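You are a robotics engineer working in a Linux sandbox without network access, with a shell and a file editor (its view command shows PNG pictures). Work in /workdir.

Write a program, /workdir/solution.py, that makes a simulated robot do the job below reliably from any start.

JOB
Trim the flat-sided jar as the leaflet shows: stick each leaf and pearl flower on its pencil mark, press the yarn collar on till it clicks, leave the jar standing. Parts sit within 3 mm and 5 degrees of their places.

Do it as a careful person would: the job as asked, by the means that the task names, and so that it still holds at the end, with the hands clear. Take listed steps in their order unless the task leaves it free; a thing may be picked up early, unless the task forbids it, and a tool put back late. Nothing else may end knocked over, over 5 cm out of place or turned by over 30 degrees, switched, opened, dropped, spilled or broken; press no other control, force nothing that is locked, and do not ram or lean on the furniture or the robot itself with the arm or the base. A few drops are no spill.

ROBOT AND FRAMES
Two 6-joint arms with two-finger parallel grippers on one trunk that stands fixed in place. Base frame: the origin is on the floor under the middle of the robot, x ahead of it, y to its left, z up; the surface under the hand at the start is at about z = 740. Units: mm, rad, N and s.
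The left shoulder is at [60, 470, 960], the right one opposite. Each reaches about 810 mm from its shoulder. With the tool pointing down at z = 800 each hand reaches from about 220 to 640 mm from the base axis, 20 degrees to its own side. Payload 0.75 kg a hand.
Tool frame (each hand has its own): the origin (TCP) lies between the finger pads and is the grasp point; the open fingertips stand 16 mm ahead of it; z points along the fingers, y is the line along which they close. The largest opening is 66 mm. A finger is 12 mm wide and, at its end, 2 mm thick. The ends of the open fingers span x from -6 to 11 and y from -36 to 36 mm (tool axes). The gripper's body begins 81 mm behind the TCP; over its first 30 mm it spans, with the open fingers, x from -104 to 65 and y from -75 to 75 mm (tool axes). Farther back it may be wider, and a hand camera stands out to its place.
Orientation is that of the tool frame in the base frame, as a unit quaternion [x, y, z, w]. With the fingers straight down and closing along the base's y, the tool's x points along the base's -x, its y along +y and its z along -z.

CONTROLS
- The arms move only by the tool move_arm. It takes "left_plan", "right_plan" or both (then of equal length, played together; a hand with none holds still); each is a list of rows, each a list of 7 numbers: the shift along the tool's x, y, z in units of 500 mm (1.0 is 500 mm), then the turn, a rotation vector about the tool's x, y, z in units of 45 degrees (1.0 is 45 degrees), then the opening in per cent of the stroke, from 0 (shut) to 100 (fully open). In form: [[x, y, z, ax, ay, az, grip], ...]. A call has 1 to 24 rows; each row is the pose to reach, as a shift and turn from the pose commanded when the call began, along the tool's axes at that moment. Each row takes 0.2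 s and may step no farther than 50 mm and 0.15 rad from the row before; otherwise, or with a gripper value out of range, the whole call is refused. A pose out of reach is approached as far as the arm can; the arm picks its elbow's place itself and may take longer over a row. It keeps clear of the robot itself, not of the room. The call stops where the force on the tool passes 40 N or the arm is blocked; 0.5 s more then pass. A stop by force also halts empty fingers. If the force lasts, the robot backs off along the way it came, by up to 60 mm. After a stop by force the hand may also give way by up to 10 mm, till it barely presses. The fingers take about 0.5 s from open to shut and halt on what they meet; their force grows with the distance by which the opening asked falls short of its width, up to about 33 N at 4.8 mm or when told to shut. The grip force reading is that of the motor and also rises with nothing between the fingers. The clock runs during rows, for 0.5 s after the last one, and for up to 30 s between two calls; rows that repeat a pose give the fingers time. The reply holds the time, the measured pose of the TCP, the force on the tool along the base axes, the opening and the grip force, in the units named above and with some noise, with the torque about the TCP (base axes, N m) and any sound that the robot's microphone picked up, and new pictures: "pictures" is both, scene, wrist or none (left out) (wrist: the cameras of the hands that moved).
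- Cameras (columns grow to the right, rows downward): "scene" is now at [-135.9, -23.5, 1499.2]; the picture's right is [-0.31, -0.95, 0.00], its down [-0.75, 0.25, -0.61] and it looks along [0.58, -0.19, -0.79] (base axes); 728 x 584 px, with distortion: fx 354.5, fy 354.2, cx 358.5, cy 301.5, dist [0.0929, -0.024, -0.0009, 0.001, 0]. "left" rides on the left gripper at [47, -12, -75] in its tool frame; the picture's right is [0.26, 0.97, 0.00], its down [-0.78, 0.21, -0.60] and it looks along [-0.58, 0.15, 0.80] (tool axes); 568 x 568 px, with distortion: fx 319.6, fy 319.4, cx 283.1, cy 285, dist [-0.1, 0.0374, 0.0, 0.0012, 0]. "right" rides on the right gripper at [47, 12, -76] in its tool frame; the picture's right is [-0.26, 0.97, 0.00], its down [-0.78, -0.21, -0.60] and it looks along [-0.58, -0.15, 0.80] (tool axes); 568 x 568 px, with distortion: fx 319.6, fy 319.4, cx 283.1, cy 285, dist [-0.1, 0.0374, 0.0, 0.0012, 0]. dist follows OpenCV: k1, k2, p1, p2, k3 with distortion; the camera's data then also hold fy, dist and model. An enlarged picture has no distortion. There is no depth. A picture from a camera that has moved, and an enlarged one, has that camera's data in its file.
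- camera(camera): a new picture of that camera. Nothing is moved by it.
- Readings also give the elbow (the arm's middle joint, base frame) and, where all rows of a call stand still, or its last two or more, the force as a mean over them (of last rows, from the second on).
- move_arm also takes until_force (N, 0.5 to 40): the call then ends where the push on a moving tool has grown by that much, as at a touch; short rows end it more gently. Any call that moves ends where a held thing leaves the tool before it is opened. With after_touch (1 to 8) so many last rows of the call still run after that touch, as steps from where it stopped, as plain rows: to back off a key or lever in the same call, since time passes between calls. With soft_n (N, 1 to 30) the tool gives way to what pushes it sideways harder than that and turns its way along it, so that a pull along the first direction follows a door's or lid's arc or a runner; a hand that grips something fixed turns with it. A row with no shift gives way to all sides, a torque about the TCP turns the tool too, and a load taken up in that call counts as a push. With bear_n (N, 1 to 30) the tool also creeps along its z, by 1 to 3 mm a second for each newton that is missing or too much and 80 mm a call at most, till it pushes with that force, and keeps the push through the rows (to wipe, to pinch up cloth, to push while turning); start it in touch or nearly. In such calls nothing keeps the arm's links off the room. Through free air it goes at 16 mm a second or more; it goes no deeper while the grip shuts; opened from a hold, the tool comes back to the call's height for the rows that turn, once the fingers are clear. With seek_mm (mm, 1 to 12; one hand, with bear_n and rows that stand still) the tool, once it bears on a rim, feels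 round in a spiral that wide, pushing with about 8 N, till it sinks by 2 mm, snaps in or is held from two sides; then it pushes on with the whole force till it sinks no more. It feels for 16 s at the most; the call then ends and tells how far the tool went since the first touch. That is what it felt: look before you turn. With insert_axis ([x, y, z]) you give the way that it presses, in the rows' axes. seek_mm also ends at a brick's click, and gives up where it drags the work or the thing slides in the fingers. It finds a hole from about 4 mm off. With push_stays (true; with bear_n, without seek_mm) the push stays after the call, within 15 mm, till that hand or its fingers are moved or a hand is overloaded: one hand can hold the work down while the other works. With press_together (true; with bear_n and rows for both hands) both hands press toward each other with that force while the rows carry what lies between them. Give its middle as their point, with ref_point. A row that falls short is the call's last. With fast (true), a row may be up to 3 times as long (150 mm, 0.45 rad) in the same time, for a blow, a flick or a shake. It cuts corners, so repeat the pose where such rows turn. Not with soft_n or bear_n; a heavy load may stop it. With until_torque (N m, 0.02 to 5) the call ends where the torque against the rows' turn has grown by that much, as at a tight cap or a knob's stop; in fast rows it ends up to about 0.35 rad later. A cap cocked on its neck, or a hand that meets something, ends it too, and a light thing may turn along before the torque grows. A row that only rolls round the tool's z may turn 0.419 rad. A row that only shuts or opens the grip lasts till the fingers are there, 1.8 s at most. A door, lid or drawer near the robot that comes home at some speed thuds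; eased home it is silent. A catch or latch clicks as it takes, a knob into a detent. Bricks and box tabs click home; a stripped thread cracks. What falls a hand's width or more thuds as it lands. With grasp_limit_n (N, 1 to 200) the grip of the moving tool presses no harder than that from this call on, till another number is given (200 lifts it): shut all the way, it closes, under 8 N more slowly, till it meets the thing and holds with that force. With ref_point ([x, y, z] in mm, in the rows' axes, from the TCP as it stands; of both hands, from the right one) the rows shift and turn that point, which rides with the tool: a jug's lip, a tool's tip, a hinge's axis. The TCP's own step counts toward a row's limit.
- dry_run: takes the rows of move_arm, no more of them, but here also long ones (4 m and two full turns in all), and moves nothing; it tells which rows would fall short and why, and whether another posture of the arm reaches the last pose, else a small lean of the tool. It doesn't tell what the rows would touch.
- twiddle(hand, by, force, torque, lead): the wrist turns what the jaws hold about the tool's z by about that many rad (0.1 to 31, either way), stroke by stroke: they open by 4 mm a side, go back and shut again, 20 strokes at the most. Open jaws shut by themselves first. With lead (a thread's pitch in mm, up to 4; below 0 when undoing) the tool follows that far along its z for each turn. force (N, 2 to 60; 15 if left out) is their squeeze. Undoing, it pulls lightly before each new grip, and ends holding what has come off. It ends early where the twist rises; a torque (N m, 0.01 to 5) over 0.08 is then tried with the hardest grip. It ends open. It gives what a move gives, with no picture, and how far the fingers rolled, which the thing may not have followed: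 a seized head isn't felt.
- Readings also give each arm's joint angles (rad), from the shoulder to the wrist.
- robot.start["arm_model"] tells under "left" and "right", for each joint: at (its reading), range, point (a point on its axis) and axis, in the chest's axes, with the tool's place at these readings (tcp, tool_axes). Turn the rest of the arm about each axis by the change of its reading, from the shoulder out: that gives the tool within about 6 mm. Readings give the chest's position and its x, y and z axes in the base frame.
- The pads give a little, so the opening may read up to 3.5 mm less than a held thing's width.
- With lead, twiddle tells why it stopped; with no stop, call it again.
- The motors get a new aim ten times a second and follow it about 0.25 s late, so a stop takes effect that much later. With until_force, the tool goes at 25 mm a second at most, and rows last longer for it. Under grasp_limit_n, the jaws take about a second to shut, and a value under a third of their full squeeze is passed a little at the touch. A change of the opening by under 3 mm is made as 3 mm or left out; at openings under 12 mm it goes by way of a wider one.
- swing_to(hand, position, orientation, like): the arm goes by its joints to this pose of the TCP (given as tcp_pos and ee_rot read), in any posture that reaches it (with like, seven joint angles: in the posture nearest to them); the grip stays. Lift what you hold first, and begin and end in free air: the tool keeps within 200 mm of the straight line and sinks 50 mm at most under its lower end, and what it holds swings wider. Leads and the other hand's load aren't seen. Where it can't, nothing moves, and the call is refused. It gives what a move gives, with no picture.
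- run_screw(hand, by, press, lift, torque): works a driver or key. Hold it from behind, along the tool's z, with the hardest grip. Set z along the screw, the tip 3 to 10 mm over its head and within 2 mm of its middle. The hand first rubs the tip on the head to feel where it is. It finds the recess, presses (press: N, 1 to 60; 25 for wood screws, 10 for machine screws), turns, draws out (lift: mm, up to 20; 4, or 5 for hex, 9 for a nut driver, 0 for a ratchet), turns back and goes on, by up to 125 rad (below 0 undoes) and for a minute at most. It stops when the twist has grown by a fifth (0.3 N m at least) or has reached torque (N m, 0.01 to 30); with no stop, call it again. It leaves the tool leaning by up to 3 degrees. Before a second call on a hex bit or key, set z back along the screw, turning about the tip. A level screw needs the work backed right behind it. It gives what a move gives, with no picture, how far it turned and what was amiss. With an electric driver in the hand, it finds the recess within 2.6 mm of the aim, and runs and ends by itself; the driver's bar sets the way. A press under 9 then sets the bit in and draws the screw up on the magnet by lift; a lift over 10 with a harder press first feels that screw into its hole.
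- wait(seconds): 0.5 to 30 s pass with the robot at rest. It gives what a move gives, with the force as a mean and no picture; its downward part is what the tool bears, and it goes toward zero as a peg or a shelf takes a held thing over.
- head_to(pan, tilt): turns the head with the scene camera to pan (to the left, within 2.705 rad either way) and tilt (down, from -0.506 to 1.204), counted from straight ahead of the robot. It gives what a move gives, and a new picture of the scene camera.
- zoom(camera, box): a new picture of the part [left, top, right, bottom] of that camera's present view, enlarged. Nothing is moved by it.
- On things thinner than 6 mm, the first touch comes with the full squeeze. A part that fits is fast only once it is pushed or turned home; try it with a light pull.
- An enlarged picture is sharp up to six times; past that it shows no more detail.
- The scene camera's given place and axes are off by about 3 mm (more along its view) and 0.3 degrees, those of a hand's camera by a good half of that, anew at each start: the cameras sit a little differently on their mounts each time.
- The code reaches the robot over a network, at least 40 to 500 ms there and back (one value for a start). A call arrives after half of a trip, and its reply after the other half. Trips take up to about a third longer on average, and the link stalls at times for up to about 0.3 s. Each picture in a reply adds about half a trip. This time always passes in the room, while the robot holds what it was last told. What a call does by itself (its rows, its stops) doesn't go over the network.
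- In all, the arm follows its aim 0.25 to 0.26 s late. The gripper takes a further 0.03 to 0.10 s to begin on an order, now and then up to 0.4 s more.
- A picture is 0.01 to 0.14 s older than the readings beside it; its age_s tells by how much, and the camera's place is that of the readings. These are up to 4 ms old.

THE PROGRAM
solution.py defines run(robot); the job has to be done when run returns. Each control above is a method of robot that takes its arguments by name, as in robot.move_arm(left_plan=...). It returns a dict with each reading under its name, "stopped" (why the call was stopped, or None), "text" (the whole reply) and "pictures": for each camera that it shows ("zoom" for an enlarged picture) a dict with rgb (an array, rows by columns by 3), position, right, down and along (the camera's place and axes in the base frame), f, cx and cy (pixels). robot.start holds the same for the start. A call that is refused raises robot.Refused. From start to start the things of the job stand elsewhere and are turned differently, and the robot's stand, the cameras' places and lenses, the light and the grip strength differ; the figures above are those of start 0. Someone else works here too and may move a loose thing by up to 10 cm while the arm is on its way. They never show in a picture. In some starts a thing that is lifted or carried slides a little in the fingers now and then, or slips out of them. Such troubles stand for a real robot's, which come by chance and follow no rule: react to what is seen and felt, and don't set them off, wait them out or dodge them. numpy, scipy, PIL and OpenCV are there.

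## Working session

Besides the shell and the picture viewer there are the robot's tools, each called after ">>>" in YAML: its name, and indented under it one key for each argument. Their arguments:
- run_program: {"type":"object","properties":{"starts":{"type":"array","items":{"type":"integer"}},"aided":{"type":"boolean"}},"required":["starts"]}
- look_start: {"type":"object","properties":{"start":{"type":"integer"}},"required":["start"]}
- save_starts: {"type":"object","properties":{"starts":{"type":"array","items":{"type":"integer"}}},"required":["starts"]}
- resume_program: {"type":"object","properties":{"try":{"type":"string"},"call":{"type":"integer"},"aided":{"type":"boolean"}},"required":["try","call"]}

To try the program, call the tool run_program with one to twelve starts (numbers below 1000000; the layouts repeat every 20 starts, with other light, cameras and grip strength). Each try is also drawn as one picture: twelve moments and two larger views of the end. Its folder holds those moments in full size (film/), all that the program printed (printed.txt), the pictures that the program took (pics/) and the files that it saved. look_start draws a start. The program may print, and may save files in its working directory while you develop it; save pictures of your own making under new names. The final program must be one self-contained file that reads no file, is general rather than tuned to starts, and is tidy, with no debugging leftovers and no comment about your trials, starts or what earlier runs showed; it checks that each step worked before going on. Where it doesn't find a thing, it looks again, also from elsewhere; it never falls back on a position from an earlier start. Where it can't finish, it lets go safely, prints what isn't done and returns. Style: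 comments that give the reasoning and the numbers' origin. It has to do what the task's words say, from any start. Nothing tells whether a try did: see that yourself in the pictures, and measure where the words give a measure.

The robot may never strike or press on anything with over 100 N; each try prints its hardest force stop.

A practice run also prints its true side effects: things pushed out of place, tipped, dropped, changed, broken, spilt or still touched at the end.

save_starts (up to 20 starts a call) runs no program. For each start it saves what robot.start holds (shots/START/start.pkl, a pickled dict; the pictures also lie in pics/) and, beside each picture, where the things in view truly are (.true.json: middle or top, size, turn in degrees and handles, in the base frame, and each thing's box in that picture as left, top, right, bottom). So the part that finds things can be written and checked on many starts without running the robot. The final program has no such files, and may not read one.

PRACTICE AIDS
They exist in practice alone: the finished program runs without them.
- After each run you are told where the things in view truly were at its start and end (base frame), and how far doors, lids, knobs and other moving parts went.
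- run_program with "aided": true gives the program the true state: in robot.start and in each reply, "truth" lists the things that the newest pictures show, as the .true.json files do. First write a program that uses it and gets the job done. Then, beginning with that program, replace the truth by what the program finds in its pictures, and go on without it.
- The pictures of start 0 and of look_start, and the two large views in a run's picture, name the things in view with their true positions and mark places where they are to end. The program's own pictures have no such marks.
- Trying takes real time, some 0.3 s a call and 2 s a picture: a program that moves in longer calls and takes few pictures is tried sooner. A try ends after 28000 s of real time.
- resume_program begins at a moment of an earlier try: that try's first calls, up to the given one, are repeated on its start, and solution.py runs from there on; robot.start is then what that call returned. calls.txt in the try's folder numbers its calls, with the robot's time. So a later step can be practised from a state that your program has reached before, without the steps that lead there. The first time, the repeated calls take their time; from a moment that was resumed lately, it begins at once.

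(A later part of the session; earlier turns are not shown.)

```bash
cd /workdir && cat src/c_sight.py src/d_arm.py
```

```text
def ramp(x, low, high):
    return np.clip((x - low) / (high - low), 0, 1)


def likeness(kind, tints):
    blue, green, light = np.moveaxis(tints, -1, 0)
    if kind == BLUE:
        return ramp(blue, 0.1, 0.3)
    if kind == NAVY:
        return ramp(blue, 0.1, 0.35) * ramp(green - 0.25 * blue, 0.15, 0.0)
    if kind == WOOD:
        return ramp(blue, -0.2, -0.35) * ramp(green, 0.5, 0.3)
    return ramp(abs(blue), 0.4, 0.25) * ramp(green, -0.25, -0.12) * ramp(light, 3.9, 4.2)


def contrast(kind, inner, outer):
    """How strongly two sides differ where the inner one has the thing's colour. Shadows count less than hues."""
    return np.sqrt((inner - outer) ** 2 @ np.float32([1, 0.5, 0.4])) * likeness(kind, inner)


def edges_in(picture, shape, T):
    """A shape's edge points in the base frame, their outward normals across the line of sight, kinds and errors."""
    eye = picture.T[:3, 3]
    rows = shape.edges(apply(inv(T), eye))
    points = apply(T, rows[:, :3])
    normals = np.cross(rows[:, 3:6] @ T[:3, :3].T, eye - points)
    return points, normals / np.linalg.norm(normals, axis=1)[:, None], rows[:, 6], rows[:, 7], rows[:, 8] > 0


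def search(picture, shape, guesses, reach):
    """Slides each guessed pose level over the picture by up to `reach`: the best (score, pose) at each good place."""
    middle = apply(guesses[0], shape.middle)
    plane = inv(picture.T) @ shift(*middle)
    cell, m = shape.cell, int(reach / shape.cell)
    outlines = []
    for T in guesses:
        points, normals, kinds, _, _ = edges_in(picture, shape, T)
        a, b = (on_plane(plane, apply(inv(picture.T), p))[:, :2] for p in (points, points + 0.1 * normals))
        ways = np.round(np.arctan2(*(b - a).T[::-1]) * 8 / np.pi) % 16
        outlines.append(np.round(np.c_[a / cell, ways, kinds]).astype(int)[kinds != LINE])
    n = m + min(max(abs(o[:, :2]).max() for o in outlines), 150) + 2
    X, Y = np.meshgrid(*[np.arange(-n, n + 1.0)] * 2)
    uv = picture.project(middle + np.dstack([X, Y, 0 * X]) * cell)
    flat, clear = sample(picture.tints(middle, 0.5 * cell), uv), picture.shows(uv).astype(np.float32)
    maps = {}
    for way, kind in {tuple(row) for o in outlines for row in o[:, 2:]}:
        step = 1.6 * np.array([np.cos(way * np.pi / 8), np.sin(way * np.pi / 8)])
        inner, outer = (sample(flat, np.dstack([X, Y]) + n + side * step) for side in (-1, 1))
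        strength = contrast(kind, inner, outer)
        maps[way, kind] = np.where(clear, strength / (strength + 0.3), 0.15)
    scores = np.array([sum(maps[way, kind][n + y - m:n + y + m + 1, n + x - m:n + x + m + 1]
                           for x, y, way, kind in o if max(abs(x), abs(y)) <= n - m) / len(o) + np.zeros((2 * m + 1,) * 2)
                       for o in outlines])
    best, apart = scores.max(0), 2 * int(0.5 * shape.radius / cell) + 1
    peaks = np.argwhere((best == cv2.dilate(best, np.ones((apart, apart)))) & (best > 0.2))
    return sorted(((best[y, x], shift((x - m) * cell, (y - m) * cell, 0) @ guesses[scores[:, y, x].argmax()])
                   for y, x in peaks), key=lambda found: -found[0])


def measure(picture, shape, T, width):
    """Looks `width` mm to both sides of each edge point for the true edge, or pencil line, in the picture."""
    points, normals, kinds, spreads, face = edges_in(picture, shape, T)
    offsets, found, visible = np.zeros(len(points)), np.zeros(len(points), bool), np.zeros(len(points), bool)
    for kind, fine in set(zip(kinds, face)):
        if fine and width > 4.5:
            continue
        rows = np.flatnonzero((kinds == kind) & (face == fine))
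        side = max(0.7 if fine else 0.35 * width, 0.4, 1.5 * picture.grain(T[:3, 3]))
        t = np.linspace(-1, 1, 41) * (min(width, 2.5) if fine else width)
        uv = [picture.project(points[rows, None] + (t + s)[:, None] * normals[rows, None]) for s in (-side, 0, side)]
        inner, on, outer = (sample(picture.tints(T[:3, 3], 0.15 if kind == LINE else 0.4 * side), u) for u in uv)
        if kind == LINE:
            strength = np.minimum(inner, outer)[..., 2] - on[..., 2]
        else:
            strength = contrast(kind, inner, outer)
        shown = picture.shows(uv[0]) & picture.shows(uv[2])
        strength = gaussian_filter1d(strength * shown, 1.5, axis=1)
        j = (strength * (1 - 0.3 * (t / t[-1]) ** 2)).argmax(1)
        top = strength[np.arange(len(rows)), j, None]
        weights = np.maximum(strength - 0.6 * top, 0) * (abs(t - t[j, None]) < 1.2 * side) + 1e-9
        offsets[rows] = weights @ t / weights.sum(1)
        visible[rows] = shown[:, 14:27].all(1)
        found[rows] = visible[rows] & (top[:, 0] > (0.05 if kind == LINE else 0.1)) & (j > 0) & (j < 40)
    return points, normals, kinds, spreads, face, offsets, found, visible


def petal_turn(picture, T):
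    """By how many degrees a flower's pearls are turned from its x axis: they are lighter than the gaps between."""
    points = np.array([ring(r, 4, 60) for r in (3.5, 4.5, 5.5)])
    uv = picture.project(apply(T, points))
    light, shown = sample(picture.tints(T[:3, 3], 0.3), uv)[..., 2], picture.shows(uv)
    light = (light - gaussian_filter1d(light, 5, mode='wrap')) * shown
    wave = (light * np.exp(5j * np.arctan2(points[..., 1], points[..., 0]))).sum() / max(shown.sum(), 1)
    return np.degrees(np.angle(wave)) / 5, abs(wave)


class Fit:
    """The pose near a guess at which a shape's edges lie on those in the pictures.

    `spread` says how far the guess may be off: a shift of the shape's middle and a turn about it, in base axes.
    """

    def __init__(self, pictures, shape, guess, spread, widths=(4, 2.5, 1.5, 1, 0.7)):
        self.shape, self.T = shape, guess
        spread, swell = np.r_[spread, 0.5 * shape.spread], 0.0
        for width in shape.cell * np.array(widths):
            points, normals, kinds, errors, face, offsets, found, visible = (
                np.concatenate(part) for part in zip(*[measure(p, shape, self.T, width) for p in pictures]))
            before, middle = self.T, apply(self.T, shape.middle)
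            H = np.c_[normals, np.cross(points - middle, normals), kinds != LINE]
            gone = np.r_[gap(guess @ shift(*shape.middle), before @ shift(*shape.middle)), 0]
            errors = np.maximum(errors, np.where(face, 0.35, 0.25) * (width - shape.cell))
            x = np.r_[np.zeros(6), swell]
            for scale in (6, 4, 3, 2, 2, 2):
                weights = found / errors ** 2 / (1 + ((offsets - H @ x) / (scale * errors)) ** 2) ** 2 / 3
                information, pull = H.T @ (weights[:, None] * H), H.T @ (weights * offsets)
                x = np.linalg.solve(information + np.diag(spread ** -2), pull - gone / spread ** 2)
            swell = x[6]
            self.T = shift(*x[:3]) @ about(before, middle, turn(x[3:6]))
        hits = found & (abs(offsets - H @ x) < 2 * errors + 0.1)
        self.share, self.face = (hits[rows].sum() / max(visible[rows].sum(), 20) for rows in (~face, face))
        self.face_shown = visible[face].sum() >= 20
        self.swell = swell
        loose = np.r_[50, 50, 50, 0.5, 0.5, 0.5, spread[6]] ** -2
        self.covariance = np.linalg.inv(information + np.diag(loose))[:6, :6]
        self.pearls = 1.0
        if shape in PARTS:
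            ray = self.T[:3, 3] - pictures[-1].T[:3, 3]
            self.covariance[:3, :3] += np.outer(ray, ray) * 0.05 ** 2
        if shape is FLOWER:
            angle, self.pearls = petal_turn(pictures[-1], self.T)
            self.T = self.T @ pose(rot_z(angle))
            self.covariance[5] = self.covariance[:, 5] = 0
            self.covariance[5, 5] = 0.02 ** 2

    @property
    def good(self):
        if self.face_shown:
            return self.face > 0.55 and self.share > 0.45
        return self.share > 0.7 and self.pearls > 0.015


def about(T, point, R):
    """The pose T turned by R about a point."""
    return shift(*point) @ pose(R) @ shift(*-point) @ T


def spun(T, shape, angles):
    return [about(T, apply(T, shape.middle), rot_z(angle)) for angle in angles]


def unsure(picture, shape, guesses):
    """More guesses, for a camera that may be rolled by 8 degrees and 15 mm nearer or farther than it is thought."""
    middle = apply(guesses[0], shape.middle)
    ray = (middle - picture.T[:3, 3]) / norm(middle - picture.T[:3, 3])
    return [shift(*ray * depth) @ about(T, middle, turn(ray * np.radians(roll)))
            for T in guesses for depth in (0, -13, 13) for roll in (0, -4, 4, -8, 8)]


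def scan(picture, shape, guesses, middle, half, tile):
    """Searches a rectangle tile by tile, since a thing's outline changes with the direction it is seen from."""
    found = []
    xs, ys = (m + (np.arange(n) - (n - 1) / 2) * 2 * h / n
              for m, h in zip(middle, half) for n in [int(np.ceil(2 * h / tile))])
    for x in xs:
        for y in ys:
            there = [shift(*np.r_[(x, y) - apply(T, shape.middle)[:2], 0]) @ T for T in guesses]
            if picture.inside(picture.project(apply(there[0], shape.middle)), -tile / 2 / picture.grain(there[0][:3, 3])):
                found += search(picture, shape, there, 0.55 * tile)
    distinct = []
    for score, T in sorted(found, key=lambda found: -found[0]):
        if all(norm(apply(T, shape.middle) - apply(other, shape.middle)) > 0.7 * shape.radius for _, other in distinct):
            distinct.append((score, T))
    return distinct


def recognise(picture, shape, expected, spread, reach):
    """The fit of a shape that is within about `spread` (shift and turn) and at most `reach` of a pose; or None."""
    loose = 2 * spread + [2, 2, 0, 0, 0, 0.1]
    big = isinstance(shape, Jar)
    if big and reach < 25:
        fit = Fit([picture], shape, expected, loose)
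        if fit.good:
            return fit
    angles = np.arange(-90, 90, 7.5)
    guesses = spun(expected, shape, [0] if shape is FLOWER else angles[abs(angles) < 8 + 170 * spread[5]])
    if big and norm(spread[3:5]) > 0.025:
        guesses = unsure(picture, shape, [expected])
    for _, T in search(picture, shape, guesses, reach)[:3]:
        fit = Fit([picture], shape, T, loose, (6, 4, 2.5, 1.5, 1, 0.7) if big else (4, 2.5, 1.5, 1, 0.7))
        if fit.good:
            return fit
    return None


JOINTS = [0, 1, 3, 4, 5, 6]
LAG = np.array([[-4.5, -27, -12, -4, -6, -4], [4.5, -5, 4, 4, 4, 4]]) * 1e-3
RUN_IN = np.array([-12, -10, -15, -15, 10, -15]) * 1e-3
BODY = np.array([(-104, 15, -100), (-104, -15, -100), (0, 75, -60), (0, -75, -60)])
DRIFT = np.array([-0.9, 0, 0])
GIVE = np.array([0, 1 / 265, 1 / 227, 0, 0, 0])


class Trouble(Exception):
    """A step didn't work out."""


class Rest:
    """A spell in which a thing lies still: the first idea of its middle's pose, and how unsure its x, y, z (mm) and
    heading (rad) are."""

    def __init__(self, prior, spread):
        self.prior, self.spread = prior, np.array(spread, float)


class Thing:
    def __init__(self, shape, T, spread):
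        self.shape = shape
        self.put(T, spread)

    def put(self, T, spread):
        self.T, self.rest = T, Rest(T @ shift(*self.shape.middle), spread)


class Arm:
    def __init__(self, robot, name):
        self.robot, self.name = robot, name
        start = robot.start
        model = start['arm_model'][name]
        chest = np.array([0, 0, start['chest position'][2]])
        self.zero = np.array(model['at'])[JOINTS]
        self.limits = np.array(model['range'])[JOINTS]
        self.axes = np.array(model['axis'])[JOINTS]
        self.axes /= np.linalg.norm(self.axes, axis=1)[:, None]
        self.points = np.array(model['point'])[JOINTS] + chest
        self.home = pose(Rotation.from_matrix(np.array(model['tool_axes']).T).as_matrix(), model['tcp'] + chest)
        self.offsets = np.zeros(6)
        self.bias = np.array([1, -5, -4, 3, -1, 1]) * 1e-3
        self.held, self.heard, self.parked = None, '', False
        self.read(start)
        self.aim, self.in_step = self.q + LAG.mean(0), False
        self.grip = 100.0
        self.lens = Picture(start['pictures'][name])
        self.cast = self.lens.grey_cast()
        self.mount = self.given_mount = inv(self.fk(self.q)[0]) @ self.lens.T
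        self.tilt = np.zeros(3)
        self.rests, self.sights, self.covariance = {}, [], None

    def fk(self, q):
        R, t = np.eye(3), np.zeros(3)
        axes, points = np.empty((6, 3)), np.empty((6, 3))
        for i, (axis, point) in enumerate(zip(self.axes, self.points)):
            axes[i], points[i] = R @ axis, R @ point + t
            R = R @ turn(axis * (q[i] - self.zero[i]))
            t = points[i] - R @ point
        T = pose(R, t) @ self.home
        return T, np.vstack([np.cross(axes, T[:3, 3] - points).T, axes.T])

    def ik(self, T, q):
        """Joint readings near q at which the tool truly is at T, or None."""
        q = q + self.offsets
        weight = np.r_[1, 1, 1, 300, 300, 300]
        for _ in range(40):
            now, J = self.fk(q)
            e, J = gap(now, T) * weight, J * weight[:, None]
            if abs(e).max() < 0.01:
                q = q - self.offsets
                return q if (q > self.limits[:, 0] + 0.03).all() and (q < self.limits[:, 1] - 0.03).all() else None
            step = np.linalg.solve(J.T @ J + np.eye(6), J.T @ e)
            q = q + step * min(1, 0.4 / max(abs(step).max(), 1e-9))
        return None

    def posture(self, T):
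        """The joints for the pose T with the elbow up and the wrist bent down, or None."""
        d = T[:3, 3] - 200 * T[:3, 2] - self.points[1]
        reach = norm(d)
        if reach > 598:
            return None
        bend = np.arccos(reach / 606)
        mirror = self.axes[0, 2]
        q = np.array([mirror * np.arctan2(d[1], d[0]), 1.385 - bend - np.arcsin(d[2] / reach), 2 * bend + 0.195, 0, 0, 0])
        wrist = Rotation.from_matrix(self.fk(q)[0][:3, :3].T @ T[:3, :3])
        q[3:] = wrist.as_euler('ZYZ') * [mirror, 1, mirror]
        q = self.ik(T, q)
        if q is None or q[4] < 0.3 or (apply(self.fk(q)[0], BODY) < [196, np.inf, 836]).all(1).any():
            return None
        return q

    def agree(self, q, said):
        """The joints near q that put the tool at the pose that was read: it has more digits than they have."""
        T, J = self.fk(q)
        weight = np.r_[10, 10, 10, 1500, 1500, 1500]
        return q + np.linalg.lstsq(np.vstack([J * weight[:, None], 1000 * np.eye(6)]),
                                   np.r_[gap(T, said) * weight, np.zeros(6)], rcond=None)[0]

    def read(self, reply):
        self.reply = reply
        said = pose(Rotation.from_quat(reply[self.name + '_ee_rot']).as_matrix(), reply[self.name + '_tcp_pos'])
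        self.q = self.agree(np.array(reply[self.name + '_joint angles'])[JOINTS], said)
        self.opening = reply[self.name + '_grip_width']
        self.force = np.array(reply[self.name + '_ft_force'])
        self.heard += str(reply.get('heard') or '')

    @property
    def tool(self):
        return self.fk(self.q + self.offsets)[0]

    def camera_at(self, q):
        return self.fk(q + self.offsets)[0] @ self.mount @ pose(turn(self.tilt))

    def look(self, box=None):
        if box is None:
            picture = Picture(self.robot.camera(camera=self.name)['pictures'][self.name], self.cast)
        else:
            picture = Picture(self.robot.zoom(camera=self.name, box=box)['pictures']['zoom'], self.cast)
        self.q = picture.q = self.agree(self.q, picture.T @ inv(self.given_mount))
        picture.T = self.camera_at(self.q)
        picture.clear = between_fingers(picture, self.mount, self.opening)
        return picture

    def look_at(self, points, margin):
        """An enlarged picture that holds the points with so many mm around them."""
        self.lens.T = self.camera_at(self.q)
        return self.look(self.lens.box(points, margin))

    def send(self, aims, **options):
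        """Moves through joint aims. Rows count from the last command, so that is what is kept track of."""
        path = [self.aim]
        for aim in aims:
            step = gap(self.fk(path[-1])[0], self.fk(aim)[0])
            n = int(max(norm(step[:3]) / 45, norm(step[3:]) / 0.135)) + 1
            path += list(np.linspace(path[-1], aim, n + 1)[1:])
        for first in range(1, len(path), 24):
            back, rows = inv(self.fk(self.aim)[0]), []
            for self.aim in path[first:first + 24]:
                step = back @ self.fk(self.aim)[0]
                rows.append([*map(float, np.r_[step[:3, 3] / 500, rotvec(step[:3, :3]) / (np.pi / 4)]), self.grip])
            self.read(self.robot.move_arm(**{self.name + '_plan': rows}, **options))
            if self.reply['stopped'] or 'out of reach' in self.reply['text']:
                self.aim, self.in_step = self.q + LAG.mean(0), False
                raise Trouble(f"the {self.name} arm fell short: {self.reply['stopped'] or 'out of reach'}")

    def solve(self, poses, q):
        qs = [q]
        for T in poses:
            q = self.ik(T, q)
            if q is None:
                return None
            qs.append(q)
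        return np.array(qs)

    def postures(self, poses):
        """The joints for these poses, or None unless the tool can go through them without the wrist unwinding."""
        qs = []
        for T in poses:
            q = self.posture(T)
            if q is None or (abs(q[[3, 5]]) > 2.85).any() or (qs and abs(q - qs[-1]).max() > 1.3):
                return None
            qs.append(q)
        return np.array(qs)

    def bearing(self, q, force):
        """How far the aims must lie beyond q for the tool to push down with this force (below 0: to bear a load)."""
        return -force * self.fk(q)[1][2] / 1000 * GIVE

    def follow(self, qs, load=0.0):
        if qs is None:
            raise Trouble(f"the way leads out of the {self.name} arm's reach")
        lag, aims = np.clip(self.aim - self.q, *LAG), []
        for step, q in zip(np.diff(qs, axis=0), qs[1:]):
            lag = np.where(step > 4e-4, LAG[1], np.where(step < -4e-4, LAG[0], lag))
            aims.append(q + lag + self.bearing(q, -load))
        self.send(aims)

    def move(self, T, step=20, load=0.0):
        """In a straight line to T."""
        start = self.tool
        d = gap(start, T)
        n = int(max(norm(d[:3]) / step, norm(d[3:]) / 0.09)) + 1
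        self.follow(self.solve([between(start, T, (i + 1) / n) for i in range(n)], self.q), load)

    def travel(self, T, over):
        """Through free air to T: up to the height `over`, across and down. The wrist turns by its joints."""
        goal = self.posture(T)
        if goal is None:
            raise Trouble(f"a pose is out of the {self.name} arm's reach")
        a, b = self.tool[:3, 3], T[:3, 3]
        if norm(a[:2] - b[:2]) < 25:
            over = 0
        corners = np.array([[*a, 0], [*a[:2], max(a[2], over), 0], [*b[:2], max(b[2], over), 1], [*b, 1]])
        qs = [self.q]
        for first, last in zip(corners, corners[1:]):
            n = int(np.ceil(max(norm((last - first)[:3]) / 35, (last - first)[3] * abs(goal - self.q).max() / 0.1)))
            for point in np.linspace(first, last, n + 1)[1:]:
                seed = self.q + (goal - self.q) * point[3]
                q = self.ik(pose(self.fk(seed + self.offsets)[0][:3, :3], point[:3]), seed)
                qs.append(seed if q is None else q)
        self.parked = False
        self.follow(np.array(qs))
        if not self.in_step:
            self.swing(T)

    def settle(self, T):
        """Moves to T in straight lines, aiming off by what the readings miss it by; tells how far off it ends."""
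        aim = raised(T, 2.5)
        for _ in range(5):
            self.move(aim, step=12)
            miss = gap(T, self.tool)[:3]
            dbg('  settle', miss, self.force)
            if norm(miss) < 2 or norm(self.force) > 14:
                break
            aim = shift(*-0.6 * miss) @ aim
        return norm(miss)

    def approach(self, T, within=1.0):
        """Comes down on T so that every joint arrives from the same side, again while the readings miss it.
        Gives the pose that the tool has come to, and whether it rests on something short of T."""
        q = self.ik(shift(*-DRIFT) @ T, self.q)
        if q is None:
            raise Trouble(f"a pose is out of the {self.name} arm's reach")
        J = self.fk(q + self.offsets)[1]
        up = np.linalg.solve(J, [0, 0, 7, 0, 0, 0])
        for attempt in range(4):
            aim = q + self.bias
            before = aim + 2 * up + RUN_IN - 0.7 * (LAG[1] - LAG[0]) * (RUN_IN < 0)
            lift = [self.aim + 2 * up] if self.tool[2, 3] < T[2, 3] + 8 else [(self.aim + before) / 2]
            self.send(lift + [before, before, aim + 2 * up + RUN_IN / 2, aim + 2 * up, aim + up, aim + up / 3, aim])
            reached = shift(*DRIFT) @ self.tool
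            miss = gap(T, reached)
            dbg('   approach', miss[:3], np.degrees(miss[3:]), np.round(self.bias * 1e3, 1), self.force)
            blocked = miss[2] > 1.8 and self.force[2] > 6
            if not blocked:
                self.bias -= 0.4 * np.linalg.solve(J, np.clip(miss, -2.5, 2.5) * [1, 1, 1, 0, 0, 1])
            if max(norm(miss[:2]), abs(miss[2])) < within * (1 + 0.2 * attempt) or (blocked and attempt):
                break
        return reached, blocked

    def push(self, force, rows):
        """Presses straight down from where the tool rests, eases off again, and tells how hard it pressed."""
        aim, more = self.aim.copy(), self.bearing(self.q, force)
        self.send([aim + more / 2] + [aim + more] * rows)
        pressed, T = self.force[2], self.tool
        self.send([aim + more / 2, aim])
        return pressed, T

    def swing(self, T):
        q = self.posture(T)
        T = self.fk(q)[0]
        self.read(self.robot.swing_to(hand=self.name, position=T[:3, 3].tolist(),
                                      orientation=Rotation.from_matrix(T[:3, :3]).as_quat().tolist(),
                                      like=np.insert(q, 2, 0).tolist()))
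        self.aim, self.in_step = q, True

    def jaws(self, opening, force=200):
        self.grip = float(np.clip(opening / 0.655, 0, 100))
        self.send([self.aim] * 2, grasp_limit_n=force)

    def outward(self, point):
        """The direction from the shoulder to the point, in degrees."""
        return np.degrees(np.arctan2(*(point - self.points[1])[1::-1]))

    def view(self, point, distance, lean, side=0, roll=0):
        """The tool's pose from which the camera sees the point just over the fingertips."""
        R = rot_z(self.outward(point) + side) @ rot_y(-lean) @ rot_z(roll) @ DOWN
        return pose(R, point - R @ [47 - 0.25 * distance, 0, distance - 75])

    def park(self):
        if not self.parked:
            self.travel(pose(DOWN, [300, np.sign(self.points[1, 1]) * 470, 1000]), 930)
            self.parked = True

    def find_mount(self):
        views = []
        for opening in (20, 66):
            self.jaws(opening)
            views.append((self.look([134, 70, 434, 370]), self.opening))
        mount, share = fit_mount(views, self.given_mount)
        dbg('mount', (inv(self.given_mount) @ mount)[:3, 3], share)
        if share > 0.6:
            self.mount = mount
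        return share > 0.6

    def landmark(self, rest):
        x = self.rests[rest]
        return pose(turn([0, 0, x[3]]) @ rest.prior[:3, :3], rest.prior[:3, 3] + x[:3])

    def sensitivity(self, rest, q, point):
        """How a sight of a landmark at this point changes with all the unknowns, and the covariance of the play."""
        tool, J = self.fk(q + self.offsets)
        camera = self.camera_at(q)
        H = np.zeros((6, 9 + 4 * len(self.rests)))
        H[:, :6] = np.vstack([J[:3] - skew(point - tool[:3, 3]) @ J[3:], J[3:]])
        H[:, 6:9] = np.vstack([-skew(point - camera[:3, 3]) @ camera[:3, :3], camera[:3, :3]])
        H[[0, 1, 2, 5], 9 + 4 * list(self.rests).index(rest) + np.arange(4)] = -1
        return H, H[:, :6] @ H[:, :6].T * 1e-6 + np.diag([0.04] * 3 + [1e-6] * 3)

    def calibrate(self):
        spread = np.concatenate([[0.03] * 6, [0.006] * 3, *[rest.spread for rest in self.rests]])
        for first in (True, False, False):
            x = np.concatenate([self.offsets, self.tilt, *self.rests.values()])
            rows, misses = [np.diag(1 / spread)], [x / spread]
            for rest, q, relative, covariance in self.sights:
                seen = self.camera_at(q) @ relative
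                H, play = self.sensitivity(rest, q, seen[:3, 3])
                whiten = np.linalg.inv(np.linalg.cholesky(covariance + play))
                miss = whiten @ gap(self.landmark(rest), seen)
                trust = 1 if first else 1 / np.sqrt(1 + miss @ miss / 30)
                rows.append(trust * whiten @ H)
                misses.append(trust * miss)
            A = np.vstack(rows)
            self.covariance = np.linalg.inv(A.T @ A)
            x = x - self.covariance @ A.T @ np.concatenate(misses)
            self.offsets, self.tilt = x[:6], x[6:9]
            self.rests = dict(zip(self.rests, x[9:].reshape(-1, 4)))

    def expect(self, thing, q):
        """The pose of the thing's middle as it should be met in the posture q, and the covariance of that."""
        if thing.rest not in self.rests:
            self.rests[thing.rest] = np.zeros(4)
            self.calibrate()
        middle = self.landmark(thing.rest)
        H, play = self.sensitivity(thing.rest, q, middle[:3, 3])
        return middle, H @ self.covariance @ H.T + play

    def doubt(self, thing, T):
        """By about how many mm the tool would miss the thing when sent to T."""
        q = self.posture(T)
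        return np.sqrt(np.trace(self.expect(thing, self.q if q is None else q)[1][:3, :3]))

    def see(self, thing, picture=None):
        """Looks for the thing near where it should be; if it is there, its pose and the calibration are brought up
        to date."""
        shape, centre = thing.shape, shift(*thing.shape.middle)
        middle, doubt = self.expect(thing, self.q)
        spread = np.sqrt(np.diag(doubt))
        expected, reach = middle @ inv(centre), min(3 * norm(spread[:3]) + 6, 50)
        picture = picture or self.look_at(apply(expected, shape.cloud), 0.6 * reach)
        fit = recognise(picture, shape, expected, spread, reach)
        if fit is None:
            dbg('  see', shape.kind, 'NOT FOUND', self.robot.n, expected[:3, 3], spread[:3])
            return None
        miss = gap(middle, fit.T @ centre)
        surprise = miss @ np.linalg.solve(doubt + fit.covariance, miss)
        dbg('  see', shape.kind, self.robot.n, 'miss', miss * [1, 1, 1, 57, 57, 57], 'sd', spread[:3], f'chi {surprise:.0f} share {fit.share:.2f} face {fit.face:.2f} swell {fit.swell:.2f} pearls {fit.pearls:.2f}')
        if norm(miss[3:5]) > 0.07 + 4 * norm(spread[3:5]):
            return None
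        if surprise > 35:
            moved = shift(*miss[:2], 0) @ about(expected, middle[:3, 3], turn([0, 0, miss[5]]))
            thing.put(moved, (15, 15, thing.rest.spread[2], 0.3))
            self.expect(thing, self.q)
        self.sights.append((thing.rest, picture.q, inv(picture.T) @ fit.T @ centre, fit.covariance))
        self.locate(thing)
        picture.T = self.camera_at(picture.q)
        return fit

    def locate(self, thing):
        """Brings the calibration up to date, and the thing's pose. The newest sight, which must be of this thing,
        also tells of the play that the arm has in its present posture."""
        self.calibrate()
        _, q, relative, covariance = self.sights[-1]
        middle = self.landmark(thing.rest)
        play = self.sensitivity(thing.rest, q, middle[:3, 3])[1]
        local = play @ np.linalg.solve(play + covariance, gap(middle, self.camera_at(q) @ relative))
        thing.T = pose(turn([0, 0, local[5]]) @ middle[:3, :3], middle[:3, 3] + local[:3]) @ shift(*-thing.shape.middle)
```

```bash
cd /workdir && cat src/e_plan.py src/f_scene.py
```

```text
TIP = np.array([3.5, 0, 16])
PAD = np.array([2.7, 0, 6])


def neck_grip(lean, around=0):
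    """The tool in the jar's frame: `lean` degrees off the jar's axis, `around` degrees from the marked side."""
    R = rot_y(around) @ rot_x(lean - 90) @ np.array([[0, -1.0, 0], [-1, 0, 0], [0, 0, -1]])
    a = np.radians(lean)
    return pose(R, np.array([0, 115.5 + 6 * np.sin(a) + 10 * np.cos(a), -25]) - R @ PAD)


def top_grip(height, turned=0, lean=0):
    """The tool in a part's frame: from above, with the fingertips' lower corner at this height."""
    R = rot_z(turned) @ rot_y(lean) @ DOWN
    return pose(R, np.array([0, 0, height + 5.2 * abs(R[2, 0])]) - R @ TIP)


def raised(T, height):
    return shift(0, 0, height) @ T


def backed(T):
    """The tool drawn back along its fingers till they are clear of the jar's neck."""
    return T @ shift(0, 0, -45)


def hovering(T, shape=None):
    """The tool so far above and behind its place that the camera sees that place past the fingertips, or past
    the collar in them."""
    return raised(T, 50) @ shift(-25, 0, 0) if shape is COLLAR else raised(T, 42) @ shift(-10, 0, 0)


def flipped(J):
    return J @ shift(0, 0, -50) @ pose(rot_y(180))


def is_upright(J):
    return J[2, 1] > 0.9


def rising(J, n=15):
    """Poses that tip a lying jar up over the edge of its foot."""
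    edge = np.r_[apply(J, [0, 0, -25])[:2], TABLE]
    axis = np.cross(J[:3, 1], [0, 0, 1])
    return [about(J, edge, turn(axis * f * np.pi / 2)) for f in np.linspace(0, 1, n + 1)]


def on_its_back(J):
    return J @ shift(0, 0, -50) @ pose(rot_x(-90)) @ shift(0, 0, 50)


def gliding(J, to, angle, n=None):
    """Poses that take a standing jar's axis to a place while it turns by an angle."""
    neck = apply(J, NECK)
    way = np.r_[to[:2] - neck[:2], 0]
    n = n or int(max(norm(way) / 15, abs(angle) / 6)) + 1
    return [shift(*way * f) @ about(J, neck, rot_z(angle * f)) for f in np.linspace(0, 1, n + 1)]


def outline(left, right, low, high):
    """Points round a rectangle."""
    return along(np.array([(left, low, 0), (right, low, 0), (right, high, 0), (left, high, 0)], float), 44, 0, 0)[:, :3]


FOOT = outline(-38, 38, -50, 0)[:, [0, 2, 1]]
BED = outline(-40, 40, -50, 135)


class Table:
    """What is known to be table, and what lies on it."""

    def __init__(self, picture, boards, disproved):
        self.boards, self.things, self.disproved = boards, [], disproved
        corners = np.vstack([apply(B, BOARD.cloud) for B in boards])
        xs, ys = corners[:, 0].min() - 4 - np.arange(0, 200, 4), np.linspace(*[B[1, 3] for B in boards], 40)
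        grid = np.stack(np.meshgrid(xs, ys, [TABLE]), -1)[:, :, 0]
        light = sample(picture.tints(corners[0], 1), picture.project(grid))[..., 2]
        edge = np.median(abs(light[:, 3:] - light[:, :-3]), 0) > 0.1
        if edge.any():
            corners = np.vstack([corners, grid[[0, -1], edge.argmax()]])
        self.far = corners[:, 0].max()
        self.rim = ConvexHull(corners[:, :2]).equations

    def within(self, points):
        return -(points[..., :2] @ self.rim[:, :2].T + self.rim[:, 2]).max(-1)

    def off_boards(self, points):
        """The distance to the nearest board, below 0 over one."""
        points = np.concatenate([points[..., :2], 0 * points[..., :1]], -1)
        return np.min([(abs(apply(inv(B), points)[..., :2]) - [100, 120]).max(-1) for B in self.boards], 0)

    def off_things(self, points, but=None):
        return np.min([np.linalg.norm(points[..., :2] - thing.T[:2, 3], axis=-1) - thing.shape.radius
                       for thing in self.things if thing is not but] + [np.full(points.shape[:-1], 999.0)], 0)

    def room(self, points):
        return np.minimum(self.off_boards(points), self.off_things(points))

    def places(self, step):
        """A grid over the table."""
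        grid = np.stack(np.meshgrid(np.arange(200, 750, step), np.arange(-650, 650, step), [0.0]), -1).reshape(-1, 3)
        return grid[self.within(grid) > 0]


def tipping(arm, J):
    """The grip and the joints' way for tipping up a jar that lies at J, with the run-in at both ends; or None."""
    up = J[2, :3]
    for lean, aside in ((70, 0), (70, -12), (70, 12), (70, -22), (70, 22), (60, -22), (60, 22)):
        grip = neck_grip(lean, np.degrees(np.arctan2(up[0], up[2])) + aside)
        path = [T @ grip for T in rising(J, 3)]
        if arm.postures([backed(path[0]), *path, backed(path[-1])]) is not None:
            return grip
    return None


def beyond_reach(arms, J, places=np.zeros(3)):
    """By how much the farthest mark of a lying jar, shifted by each of `places`, is too far for its arm."""
    marks = apply(J, [mark[:3, 3] for mark in MARKS]) + places[..., None, :]
    shoulders = np.array([arms[part is FLOWER].points[1] for part in PARTS])
    return np.linalg.norm((marks - shoulders)[..., :2], axis=-1).max(-1) - 592


def choose_bed(table, arms):
    """Where to lay the jar down: with the most to spare to the boards, the table's rim and the arms' reach."""
    places, options = table.places(6), []
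    for yaw in range(10, 71, 5):
        J = lying(0, 0, yaw)
        spots = places[beyond_reach(arms, J, places) < 0]
        bed = spots[:, None] + apply(J, BED)
        spare = np.min([table.room(bed).min(1), table.within(bed[:, BED[:, 1] < 100]).min(1),
                        -beyond_reach(arms, J, spots),
                        605 - np.linalg.norm((spots + apply(J, NECK) - arms[1].points[1])[:, :2], axis=1)], 0)
        options += [(min(s, 25) - 0.03 * x - 0.05 * abs(yaw - 40), x, y, yaw) for s, (x, y, _) in zip(spare, spots) if s > 2]
    for _, x, y, yaw in sorted(options, reverse=True):
        if all(tipping(arms[1], lying(x + d, y + d, yaw)) is not None for d in (-10, 0, 8)):
            return lying(x, y, yaw)
    raise Trouble('there is no room to lay the jar down')


def choose_meeting(table, arms, J):
    """Where to stand the jar for the collar: both arms must reach it from straight above."""
    places = table.places(6)
    reach = np.max([np.linalg.norm((places - arm.points[1])[:, :2], axis=1) for arm in arms], 0)
    foot = places[:, None] + apply(J, FOOT) - apply(J, NECK)
    spare = np.min([table.room(foot).min(1), table.within(foot).min(1), 580 - reach], 0)
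    if spare.max() < 2:
        raise Trouble('there is no room to stand the jar where both arms reach it')
    return places[spare.argmax()]


def carrying(arm, J, to, angle):
    """The grip on a standing jar and the way round in which the arm can carry and turn it; or None."""
    for lean in (0, 15, 30, 45):
        options = []
        for way in (angle, angle - np.copysign(360, angle))[:1 + (abs(angle) > 90)]:
            for around in range(0, 360, 20):
                grip = neck_grip(lean, around)
                path = [T @ grip for T in gliding(J, to, way, int(abs(way) / 45) + 2)]
                qs = arm.postures([backed(path[0]), *path, backed(path[-1])])
                if qs is not None:
                    options.append((abs(qs[:, 5]).max() + abs(qs[:, 3]).max() + abs(way) / 100, around, way))
        if options:
            _, around, way = min(options)
            return neck_grip(lean, around), way
    return None


def choose_grip(arm, table, shape, here, there, height, turns=(0, 180)):
    """The part's frame (of those that look alike) and the grip on it that suit both taking it and putting it down."""
    for lean in (0, 15, -15, 30, -30):
        options = []
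        for turned in turns:
            grip = top_grip(height, turned, lean)
            for P in [here @ pose(rot_z(a)) for a in range(0, 360, shape.period)]:
                ends = [arm.postures([T @ grip, hovering(T @ grip, held)]) for T, held in ((P, None), (there, shape))]
                if ends[0] is not None and ends[1] is not None:
                    bracket = apply(P @ grip, [-104, 0, -90])
                    cost = abs(ends[0][0, 5]) + abs(ends[1][0, 5]) + max(0, bracket[0] - table.far) / 40
                    options.append((cost, P, grip))
        if options:
            return min(options, key=lambda option: option[0])[1:]
    raise Trouble(f'the {arm.name} arm cannot reach a part or its place')


class Scene:
    """The head's camera, which finds things to about 8 mm while both arms are parked."""

    def __init__(self, robot, pan):
        self.robot = robot
        self.whole = Picture(robot.head_to(pan=pan, tilt=0.95)['pictures']['scene'])
        self.whole.cast = self.whole.grey_cast()

    def look_at(self, points, margin):
        reply = self.robot.zoom(camera='scene', box=self.whole.box(points, margin))
        return Picture(reply['pictures']['zoom'], self.whole.cast)

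    def find_boards(self):
        guesses = [pose(rot_z(angle), (0, 0, TABLE)) for angle in range(0, 180, 8)]
        fits = [Fit([self.whole], BOARD, T, [20, 20, 2, 0.003, 0.003, 0.2])
                for _, T in scan(self.whole, BOARD, guesses, (450, 0), (170, 525), 350)[:4]]
        boards = [fit.T for fit in fits if fit.share > 0.65][:2]
        if len(boards) < 2:
            raise Trouble('the two boards are not to be seen')
        return sorted(boards, key=lambda B: -B[1, 3])

    def find_jar(self, shape, last):
        """The jar's pose, standing or lying, and whether it is known which of its wide sides has the marks."""
        on_side = pose(rot_y(90), (25, 0, -12))
        kinds = [[standing(0, 0, yaw) for yaw in range(0, 180, 15)],
                 [lying(0, 0, yaw) for yaw in range(0, 360, 12)],
                 [lying(0, 0, yaw) @ on_side for yaw in range(0, 360, 12)]]
        if last is not None and not is_upright(last):
            kinds[:2] = kinds[1::-1]
        spread = [20, 20, 3, 0.005, 0.005, 0.2]
        for guesses in kinds:
            for _, T in scan(self.whole, shape, guesses, (450, 0), (190, 330), 110)[:3]:
                rough = Fit([self.whole], shape, T, spread, (5, 3, 2, 2))
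                if rough.share < 0.55:
                    continue
                picture = self.look_at(apply(rough.T, shape.cloud), 25)
                fits = [Fit([picture], shape, J, spread) for J in (rough.T, flipped(rough.T))]
                dbg('  jar?', rough.T[:3, 3], [(round(f.share, 2), round(f.face, 2), f.face_shown) for f in fits])
                fits.sort(key=lambda fit: (fit.good, fit.face_shown, -fit.T[1, 2]))
                if fits[1].good:
                    found = fits[1].T
                    level = min((J for T in guesses for J in (T, flipped(T))), key=lambda J: norm(gap(J, found)[3:]))
                    J = pose(turn([0, 0, gap(level, found)[5]]) @ level[:3, :3], [*found[:2, 3], level[2, 3]])
                    return J, fits[0].face_shown or fits[1].face_shown
        raise Trouble('the jar is not to be seen')

    def find_loose(self, table, jar, wanted):
        """Looks on the boards first, then round them, till as many loose things as are wanted are on the table."""
        left, right = (B[:2, 3] for B in table.boards)
        for middle in (left, right, (left + right) / 2 - [40, 0], left + [0, 200], right - [0, 200]):
            if len(table.things) < sum(wanted.values()):
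                find_loose(self.look_at([*middle, TABLE + 25], 160), middle, 180, table, jar, wanted)


def collar_poses():
    """The collar lying flat, or leaning on a board's edge, which tilts it by about 40 degrees."""
    return [shift(0, 0, TABLE + 20)] + [pose(rot_z(a) @ rot_y(40), (0, 0, TABLE + 22)) for a in range(0, 360, 30)]


def resting(T, eye, table, jar):
    """Moves a pose along the line of sight to what the thing can lie on: with the doubt about its height."""
    def at(height):
        return shift(*(T[:3, 3] - eye) * (height - T[2, 3]) / (T[2, 3] - eye[2])) @ T

    u, v, _ = apply(inv(jar.T), at(TABLE + 50)[:3, 3])
    if jar.T[2, 2] > 0.9 and abs(u) < 36 and 0 < v < 110:
        return at(TABLE + 50), 2
    if table.off_boards(at(TABLE + 18)[:3, 3]) < 0:
        return at(TABLE + 26), 6
    return at(TABLE), 2


def find_loose(picture, middle, half, table, jar, wanted):
    """Adds what a picture shows in a square round `middle` to the table's things, up to the numbers wanted."""
    kinds = [(COLLAR, collar_poses(), 0.25), (LEAF, spun(shift(0, 0, TABLE + 25), LEAF, range(0, 180, 12)), 0.4),
             (FLOWER, [shift(0, 0, TABLE + 25)], 0.22)]
    if jar.T[2, 2] < 0.9:
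        picture.hide(apply(jar.T, jar.shape.cloud))
    for k, T in jar.shape.stuck.items():
        picture.hide(apply(jar.T @ T, PARTS[k].cloud * 1.25))
    for shape, guesses, least in kinds:
        missing = wanted.get(shape, 0) - sum(thing.shape is shape for thing in table.things)
        for thing in table.things:
            picture.hide(apply(thing.T, thing.shape.cloud * 1.15))
        slack = 0.2 if shape is COLLAR else 0.003
        for score, T in scan(picture, shape, guesses, middle, (half, half), 120)[:30] if missing else []:
            if score < least or not missing:
                break
            fit = Fit([picture], shape, T, [3, 3, 2, slack, slack, 0.2])
            T, height = (fit.T, 6) if shape is COLLAR else resting(fit.T, picture.T[:3, 3], table, jar)
            dbg('  loose?', shape.kind, T[:3, 3], f'{score:.2f} {fit.share:.2f} {fit.pearls:.2f}') if fit.good else 0
            if (fit.good and fit.pearls > 0.035 and table.within(T[:3, 3]) > -70 and T[0, 3] < table.far + 15
                    and table.off_things(T[:3, 3]) > 0 and all(norm(T[:2, 3] - place[:2]) > 12 for place in table.disproved)):
                table.things.append(Thing(shape, T, (6, 6, height, 1.0 if shape is FLOWER else 0.1)))
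                missing -= 1
```

```bash
cd /workdir && sed -n 1,290p src/g_job.py
```

```text
JAR_WEIGHT = 4.0
OVER_PARTS, OVER_JAR = 832.0, 910.0
WIDTHS = {LEAF: 11.0, FLOWER: 15.5, COLLAR: 51.0}
LEVELS = TABLE + np.array([0, 18, 30, 50])
GOOD_ENOUGH = [(2.6, 4.2), (2.0, 3.2), (2.2, 3.5), (2.4, 3.8), (2.5, 4.0)]
SEAT = pose(rot_x(-90), (0, 121, -25))


class Job:
    def __init__(self, robot):
        self.robot = robot
        self.arms = self.left, self.right = Arm(robot, 'left'), Arm(robot, 'right')
        self.table = self.jar = None
        self.face_known = self.collar_on = False
        self.doubted, self.disproved, self.posts = set(), [], []

    @property
    def over(self):
        return OVER_JAR if self.jar is None or is_upright(self.jar.T) else OVER_PARTS

    def alone(self, arm):
        """The arms work in turn, the other one out of the way."""
        (self.left if arm is self.right else self.right).park()
        return arm

    def survey(self, pan):
        for arm in self.arms:
            arm.park()
        for arm in self.arms:
            if arm.mount is arm.given_mount:
                arm.find_mount()
        scene = Scene(self.robot, pan)
        self.table = table = Table(scene.whole, scene.find_boards(), self.disproved)
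        shape = self.jar.shape if self.jar else Jar()
        J, self.face_known = scene.find_jar(shape, self.jar and self.jar.T)
        self.jar = Thing(shape, J, (6, 6, 0.3, 0.04))
        left = [part for k, part in enumerate(PARTS) if k not in shape.stuck]
        scene.find_loose(table, self.jar, {COLLAR: int(not self.collar_on), LEAF: left.count(LEAF), FLOWER: left.count(FLOWER)})
        self.posts = self.posts or [thing.T[:2, 3] for thing in table.things if thing.shape in PARTS]
        dbg('SURVEY', self.robot.n, J[:3, 3], heading(J), self.face_known, [(t.shape.kind, t.T[:3, 3].round().tolist()) for t in self.table.things])

    # ---- the jar

    def jar_views(self, arm):
        """Poses in the arm's reach from which its camera sees the jar, the marked side first."""
        jar = self.jar
        middle = apply(jar.T, jar.shape.middle)
        if is_upright(jar.T):
            face = wrap(np.degrees(np.arctan2(-jar.T[1, 2], -jar.T[0, 2])) - arm.outward(middle))
            near = np.clip(face, -90, 90)
            views = [(240, 40, near, 0), (240, 35, near * 0.4, 0), (230, 22, near * 0.7, 55), (230, 22, near * 0.7, -55),
                     (240, 30, 0, 0), (260, 45, 0, 0), (240, 30, -near * 0.4, 0)]
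        else:
            views = [(250, 20, 0, 0), (210, 25, 0, 55), (210, 25, 0, -55), (180, 10, 0, 0), (230, 35, 40, 0), (230, 35, -40, 0)]
        return [V for V in (arm.view(middle, *view) for view in views) if arm.posture(V) is not None]

    def watch_jar(self, arm, T, always=True):
        """Looks at the jar from as many sides as it takes for the tool to come to T within about 1.5 mm."""
        jar, seen, missed = self.jar, 0, 0
        for V in self.jar_views(arm):
            if (seen or not always) and arm.doubt(jar, T) < 1.7:
                return
            self.alone(arm).travel(V, self.over)
            fit = arm.see(jar)
            if fit is None and not self.face_known:
                jar.put(flipped(jar.T), jar.rest.spread)
                fit = arm.see(jar)
                self.face_known = fit is not None
                if fit is None:
                    jar.put(flipped(jar.T), jar.rest.spread)
            seen, missed = seen + (fit is not None), missed + (fit is None)
            self.face_known |= fit is not None and fit.face_shown
            if missed > seen + 1:
                break
        dbg('  watched', seen, missed, arm.doubt(jar, T))
        if not seen or arm.doubt(jar, T) > 3.5:
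            raise Trouble('the jar is not where it was')

    def take_jar(self, arm, grip):
        jar = self.jar
        self.watch_jar(arm, jar.T @ grip, always=False)
        self.alone(arm).jaws(64)
        arm.travel(backed(jar.T @ grip), self.over + 20)
        before = jar.T
        if arm.see(jar) is None or norm(gap(before, jar.T)[:3]) > 6:
            raise Trouble('the jar is not where it was')
        if arm.settle(jar.T @ grip) > 5:
            raise Trouble("the hand does not get to the jar's neck")
        held = inv(arm.tool) @ jar.T
        held[1, 3] -= apply(held, NECK)[1]
        arm.jaws(0)
        arm.held = (jar, held)
        self.check_grip(arm)
        return inv(held)

    def check_grip(self, arm):
        """The pads give, so the opening reads up to 3.5 mm under the width of what is held."""
        width = WIDTHS.get(arm.held[0].shape, 42.0)
        if not width - 4.5 < arm.opening < width + 3:
            dbg('  LOST', arm.opening, self.robot.n)
            if arm.opening < 2:
                arm.held = None
            raise Trouble(f'the {arm.name} hand has not got what it should hold')

    def leave_jar(self, arm, J):
        self.check_grip(arm)
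        arm.jaws(60)
        arm.held = None
        self.jar.put(J, (4, 4, 0.3, 0.06))
        arm.move(backed(arm.tool), step=12)

    def carry_jar(self, to, angle):
        """Takes the standing jar to a place and turns it, or as much of that as one arm can do in one grip."""
        J = self.jar.T
        hops = [(to, angle), (to, 0), (choose_meeting(self.table, self.arms, J), 0)]
        for (to, angle), arm in [(hop, arm) for hop in hops for arm in self.arms[::-1]]:
            plan = norm(apply(J, NECK)[:2] - to[:2]) + abs(angle) > 5 and carrying(arm, J, to, angle)
            if plan:
                break
        else:
            raise Trouble('no arm can carry the jar from where it stands')
        dbg('CARRY', self.robot.n, arm.name, to, plan[1])
        grip = self.take_jar(arm, plan[0])
        path = gliding(self.jar.T, to, plan[1] - wrap(heading(self.jar.T) - heading(J)) * (angle != 0))
        swept = np.array([apply(T, FOOT) for T in path])
        lift = 58 if self.table.off_things(swept).min() < 5 else 30 if self.table.off_boards(swept).min() < 5 else 10
        arm.move(raised(path[0], lift) @ grip, step=8, load=JAR_WEIGHT)
        self.check_grip(arm)
        arm.follow(arm.solve([raised(T, lift) @ grip for T in path[1:]], arm.q), JAR_WEIGHT)
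        dbg('  carried', gap(raised(path[-1], lift) @ grip, arm.tool) * [1, 1, 1, 57, 57, 57])
        self.check_grip(arm)
        arm.move(path[-1] @ grip, step=5)
        dbg('  down', gap(path[-1] @ grip, arm.tool) * [1, 1, 1, 57, 57, 57], arm.force)
        self.leave_jar(arm, path[-1])

    def tip_jar(self):
        """Lays the standing jar on its back, or stands the lying one up, with the edge of its foot on the table."""
        down = is_upright(self.jar.T)
        plans = [(arm, tipping(arm, on_its_back(self.jar.T) if down else self.jar.T)) for arm in self.arms[::-1]]
        plans = [plan for plan in plans if plan[1] is not None]
        if not plans:
            raise Trouble('no arm can stand the jar up where it lies')
        arm, grip = plans[0]
        dbg('TIP', self.robot.n, down, arm.name)
        grip = self.take_jar(arm, grip)
        path = rising(on_its_back(self.jar.T))[::-1] if down else rising(self.jar.T)
        arm.follow(arm.solve([raised(T, 2) @ grip for T in path[:-1]], arm.q), JAR_WEIGHT / 2)
        self.check_grip(arm)
        arm.move(path[-1] @ grip, step=4)
        dbg('  down', gap(path[-1] @ grip, arm.tool) * [1, 1, 1, 57, 57, 57], arm.force)
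        self.leave_jar(arm, path[-1])

    def lay_jar(self):
        """Gets the jar on its back where both arms reach its marks."""
        for _ in range(6):
            if self.jar.T[2, 2] > 0.9 and beyond_reach(self.arms, self.jar.T) < 4:
                return
            if is_upright(self.jar.T):
                arm = self.right if self.jar.T[1, 3] < 120 else self.left
                self.watch_jar(arm, self.jar.T @ neck_grip(30), always=not self.face_known)
                J = self.jar.T
                bed = apply(on_its_back(J), BED)
                if (beyond_reach(self.arms, on_its_back(J)) > -5 or self.table.room(bed).min() < 3
                        or self.table.within(bed[BED[:, 1] < 100]).min() < 0 or tipping(self.right, on_its_back(J)) is None):
                    goal = rising(choose_bed(self.table, self.arms))[-1]
                    self.carry_jar(apply(goal, NECK), wrap(heading(goal) - heading(J)))
                    continue
            self.tip_jar()
        raise Trouble('the jar could not be laid down')

    def stand_jar(self):
        """Gets the jar standing where the left arm reaches it from straight above."""
        if not is_upright(self.jar.T):
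            self.tip_jar()
        self.check_trim()
        for _ in range(3):
            if norm((apply(self.jar.T, NECK) - self.left.points[1])[:2]) < 582:
                return
            self.carry_jar(choose_meeting(self.table, self.arms, self.jar.T), 0)
        raise Trouble('the jar could not be brought to the left arm')

    # ---- leaves and flowers

    def loose(self, shape, place):
        """The loose thing of this shape that is nearest to its place. The hands look for what the head can't see."""
        table, jar = self.table, self.jar
        spots = sorted(table.places(130), key=lambda spot: norm(spot - jar.T[:3, 3]))
        while not any(thing.shape is shape for thing in table.things):
            if not spots:
                raise Trouble('a part is not to be seen')
            spot = spots.pop(0) + [0, 0, TABLE + 15]
            arm = self.left if spot[1] > 0 else self.right
            V = arm.view(spot, 270, 10)
            if arm.posture(V) is not None:
                self.alone(arm).travel(V, OVER_JAR)
                find_loose(arm.look_at(spot, 115), spot[:2], 115, table, jar, {shape: 1})
        return min((thing for thing in table.things if thing.shape is shape), key=lambda thing: norm(gap(thing.T, place)[:2]))

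    def look_round(self, arm, part):
        """A slanted look, which with the one from above gives the part's height. Glitter may glare from one side."""
        for side in (0, 45, -45):
            V = arm.view(part.T[:3, 3], 175, 30, side)
            if arm.posture(V) is not None:
                self.alone(arm).travel(V, self.over)
                if arm.see(part):
                    return
        self.disproved.append(part.T[:3, 3])
        raise Trouble('a part is not where it was')

    def take_part(self, arm, part, grip, opening):
        """Grips a part that the hand hovers over and has just seen."""
        arm.jaws(opening)
        reached, blocked = arm.approach(part.T @ grip, within=1.3)
        if blocked:
            raise Trouble('the fingers came down on something beside a part')
        held = inv(reached) @ part.T
        held[1, 3] = 0
        arm.jaws(0, 200 if part.shape is COLLAR else 12)
        dbg('  took', self.robot.n, arm.opening, held[:3, 3], arm.force)
        arm.held = (part, held)
        self.check_grip(arm)

    def look_with(self, arm, points):
        """A picture of the held part and the points. It tells anew how the part sits in the fingers."""
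        self.check_grip(arm)
        part, held = arm.held
        picture = arm.look_at(np.vstack([apply(arm.tool @ held, part.shape.cloud), points]), 6)
        if part.shape is not FLOWER:
            slack = 0.05 if part.shape is COLLAR else 0.003
            fit = recognise(picture, part.shape, arm.tool @ held, np.array([1, 1, 0.4, slack, slack, 0.06]), 6)
            slid = gap(arm.tool @ held, fit.T) if fit else np.zeros(6)
            dbg('  in hand', self.robot.n, fit and (slid * [1, 1, 1, 57, 57, 57], round(fit.share, 2)))
            if norm(slid[:3]) > 2.6 or (part.shape is LEAF and abs(slid[5]) > 0.085):
                arm.held = (part, inv(arm.tool) @ fit.T)
        picture.hide(apply(arm.tool @ arm.held[1], part.shape.cloud * 1.15))
        return picture

    def set_part(self, arm, k, grip):
        """Carries the held part to mark k, lets it go there and hovers over it."""
        jar, part = self.jar, arm.held[0]
        for _ in range(2):
            before = jar.T
            arm.travel(hovering(jar.T @ MARKS[k] @ grip), OVER_PARTS)
            if arm.see(jar, self.look_with(arm, apply(jar.T @ MARKS[k], ring(34, 0)))) is None:
                raise Trouble('the jar is not where it was')
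            if norm(gap(before, jar.T)[:3]) < 8:
                break
        held = arm.held[1]
        T = jar.T @ MARKS[k] @ grip
        lies = T @ held
        miss = gap(lies, jar.T @ MARKS[k])
        T = shift(*miss[:2], 0.4 + max(miss[2], -0.5)) @ about(T, lies[:3, 3], turn([0, 0, miss[5]]))
        arm.approach(T, within=0.9)
        self.check_grip(arm)
        dbg('  set', self.robot.n, arm.force)
        arm.jaws(WIDTHS[part.shape] + 4.5)
        arm.held = None
        part.put(jar.T @ MARKS[k], (3, 3, 0.3, 0.15))
        self.rise(arm, T)

    def rise(self, arm, T):
        arm.follow(arm.solve([raised(T, 4), raised(T, 12), raised(T, 28), hovering(T)], arm.q))

    def check_part(self, arm, part, k):
        """Where the part lies in the frame of mark k, from one picture of both it and the jar."""
        jar = self.jar
        jar.put(pose(jar.T[:3, :3], [*jar.T[:2, 3], TABLE + 50]), (3, 3, 0.3, 0.03))
        picture = arm.look_at(apply(jar.T @ MARKS[k], ring(42, 0)), 0)
        if arm.see(part, picture) is None:
            raise Trouble('a part is not where it was put')
        picture.hide(apply(part.T, part.shape.cloud * 1.2))
        if arm.see(jar, picture) is None:
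            raise Trouble('the jar is not where it was')
        off = inv(jar.T @ MARKS[k]) @ part.T
        dbg(' OFF', k, off[:3, 3], heading(off))
        return off

    def stick(self, k):
        shape, arm = PARTS[k], self.arms[PARTS[k] is FLOWER]
        self.lay_jar()
        jar, part = self.jar, self.loose(shape, self.jar.T @ MARKS[k])
        dbg('STICK', k, self.robot.n, arm.reply['clock'])
        _, grip = choose_grip(arm, self.table, shape, part.T, jar.T @ MARKS[k], 0.5)
        self.watch_jar(arm, jar.T @ MARKS[k] @ grip, always=False)
        self.look_round(arm, part)
        P, grip = choose_grip(arm, self.table, shape, part.T, jar.T @ MARKS[k], 0.5)
        arm.travel(hovering(P @ grip), OVER_PARTS)
        rest = part.rest
        if arm.see(part) is None or part.rest is not rest:
            raise Trouble('a part is not where it was')
```

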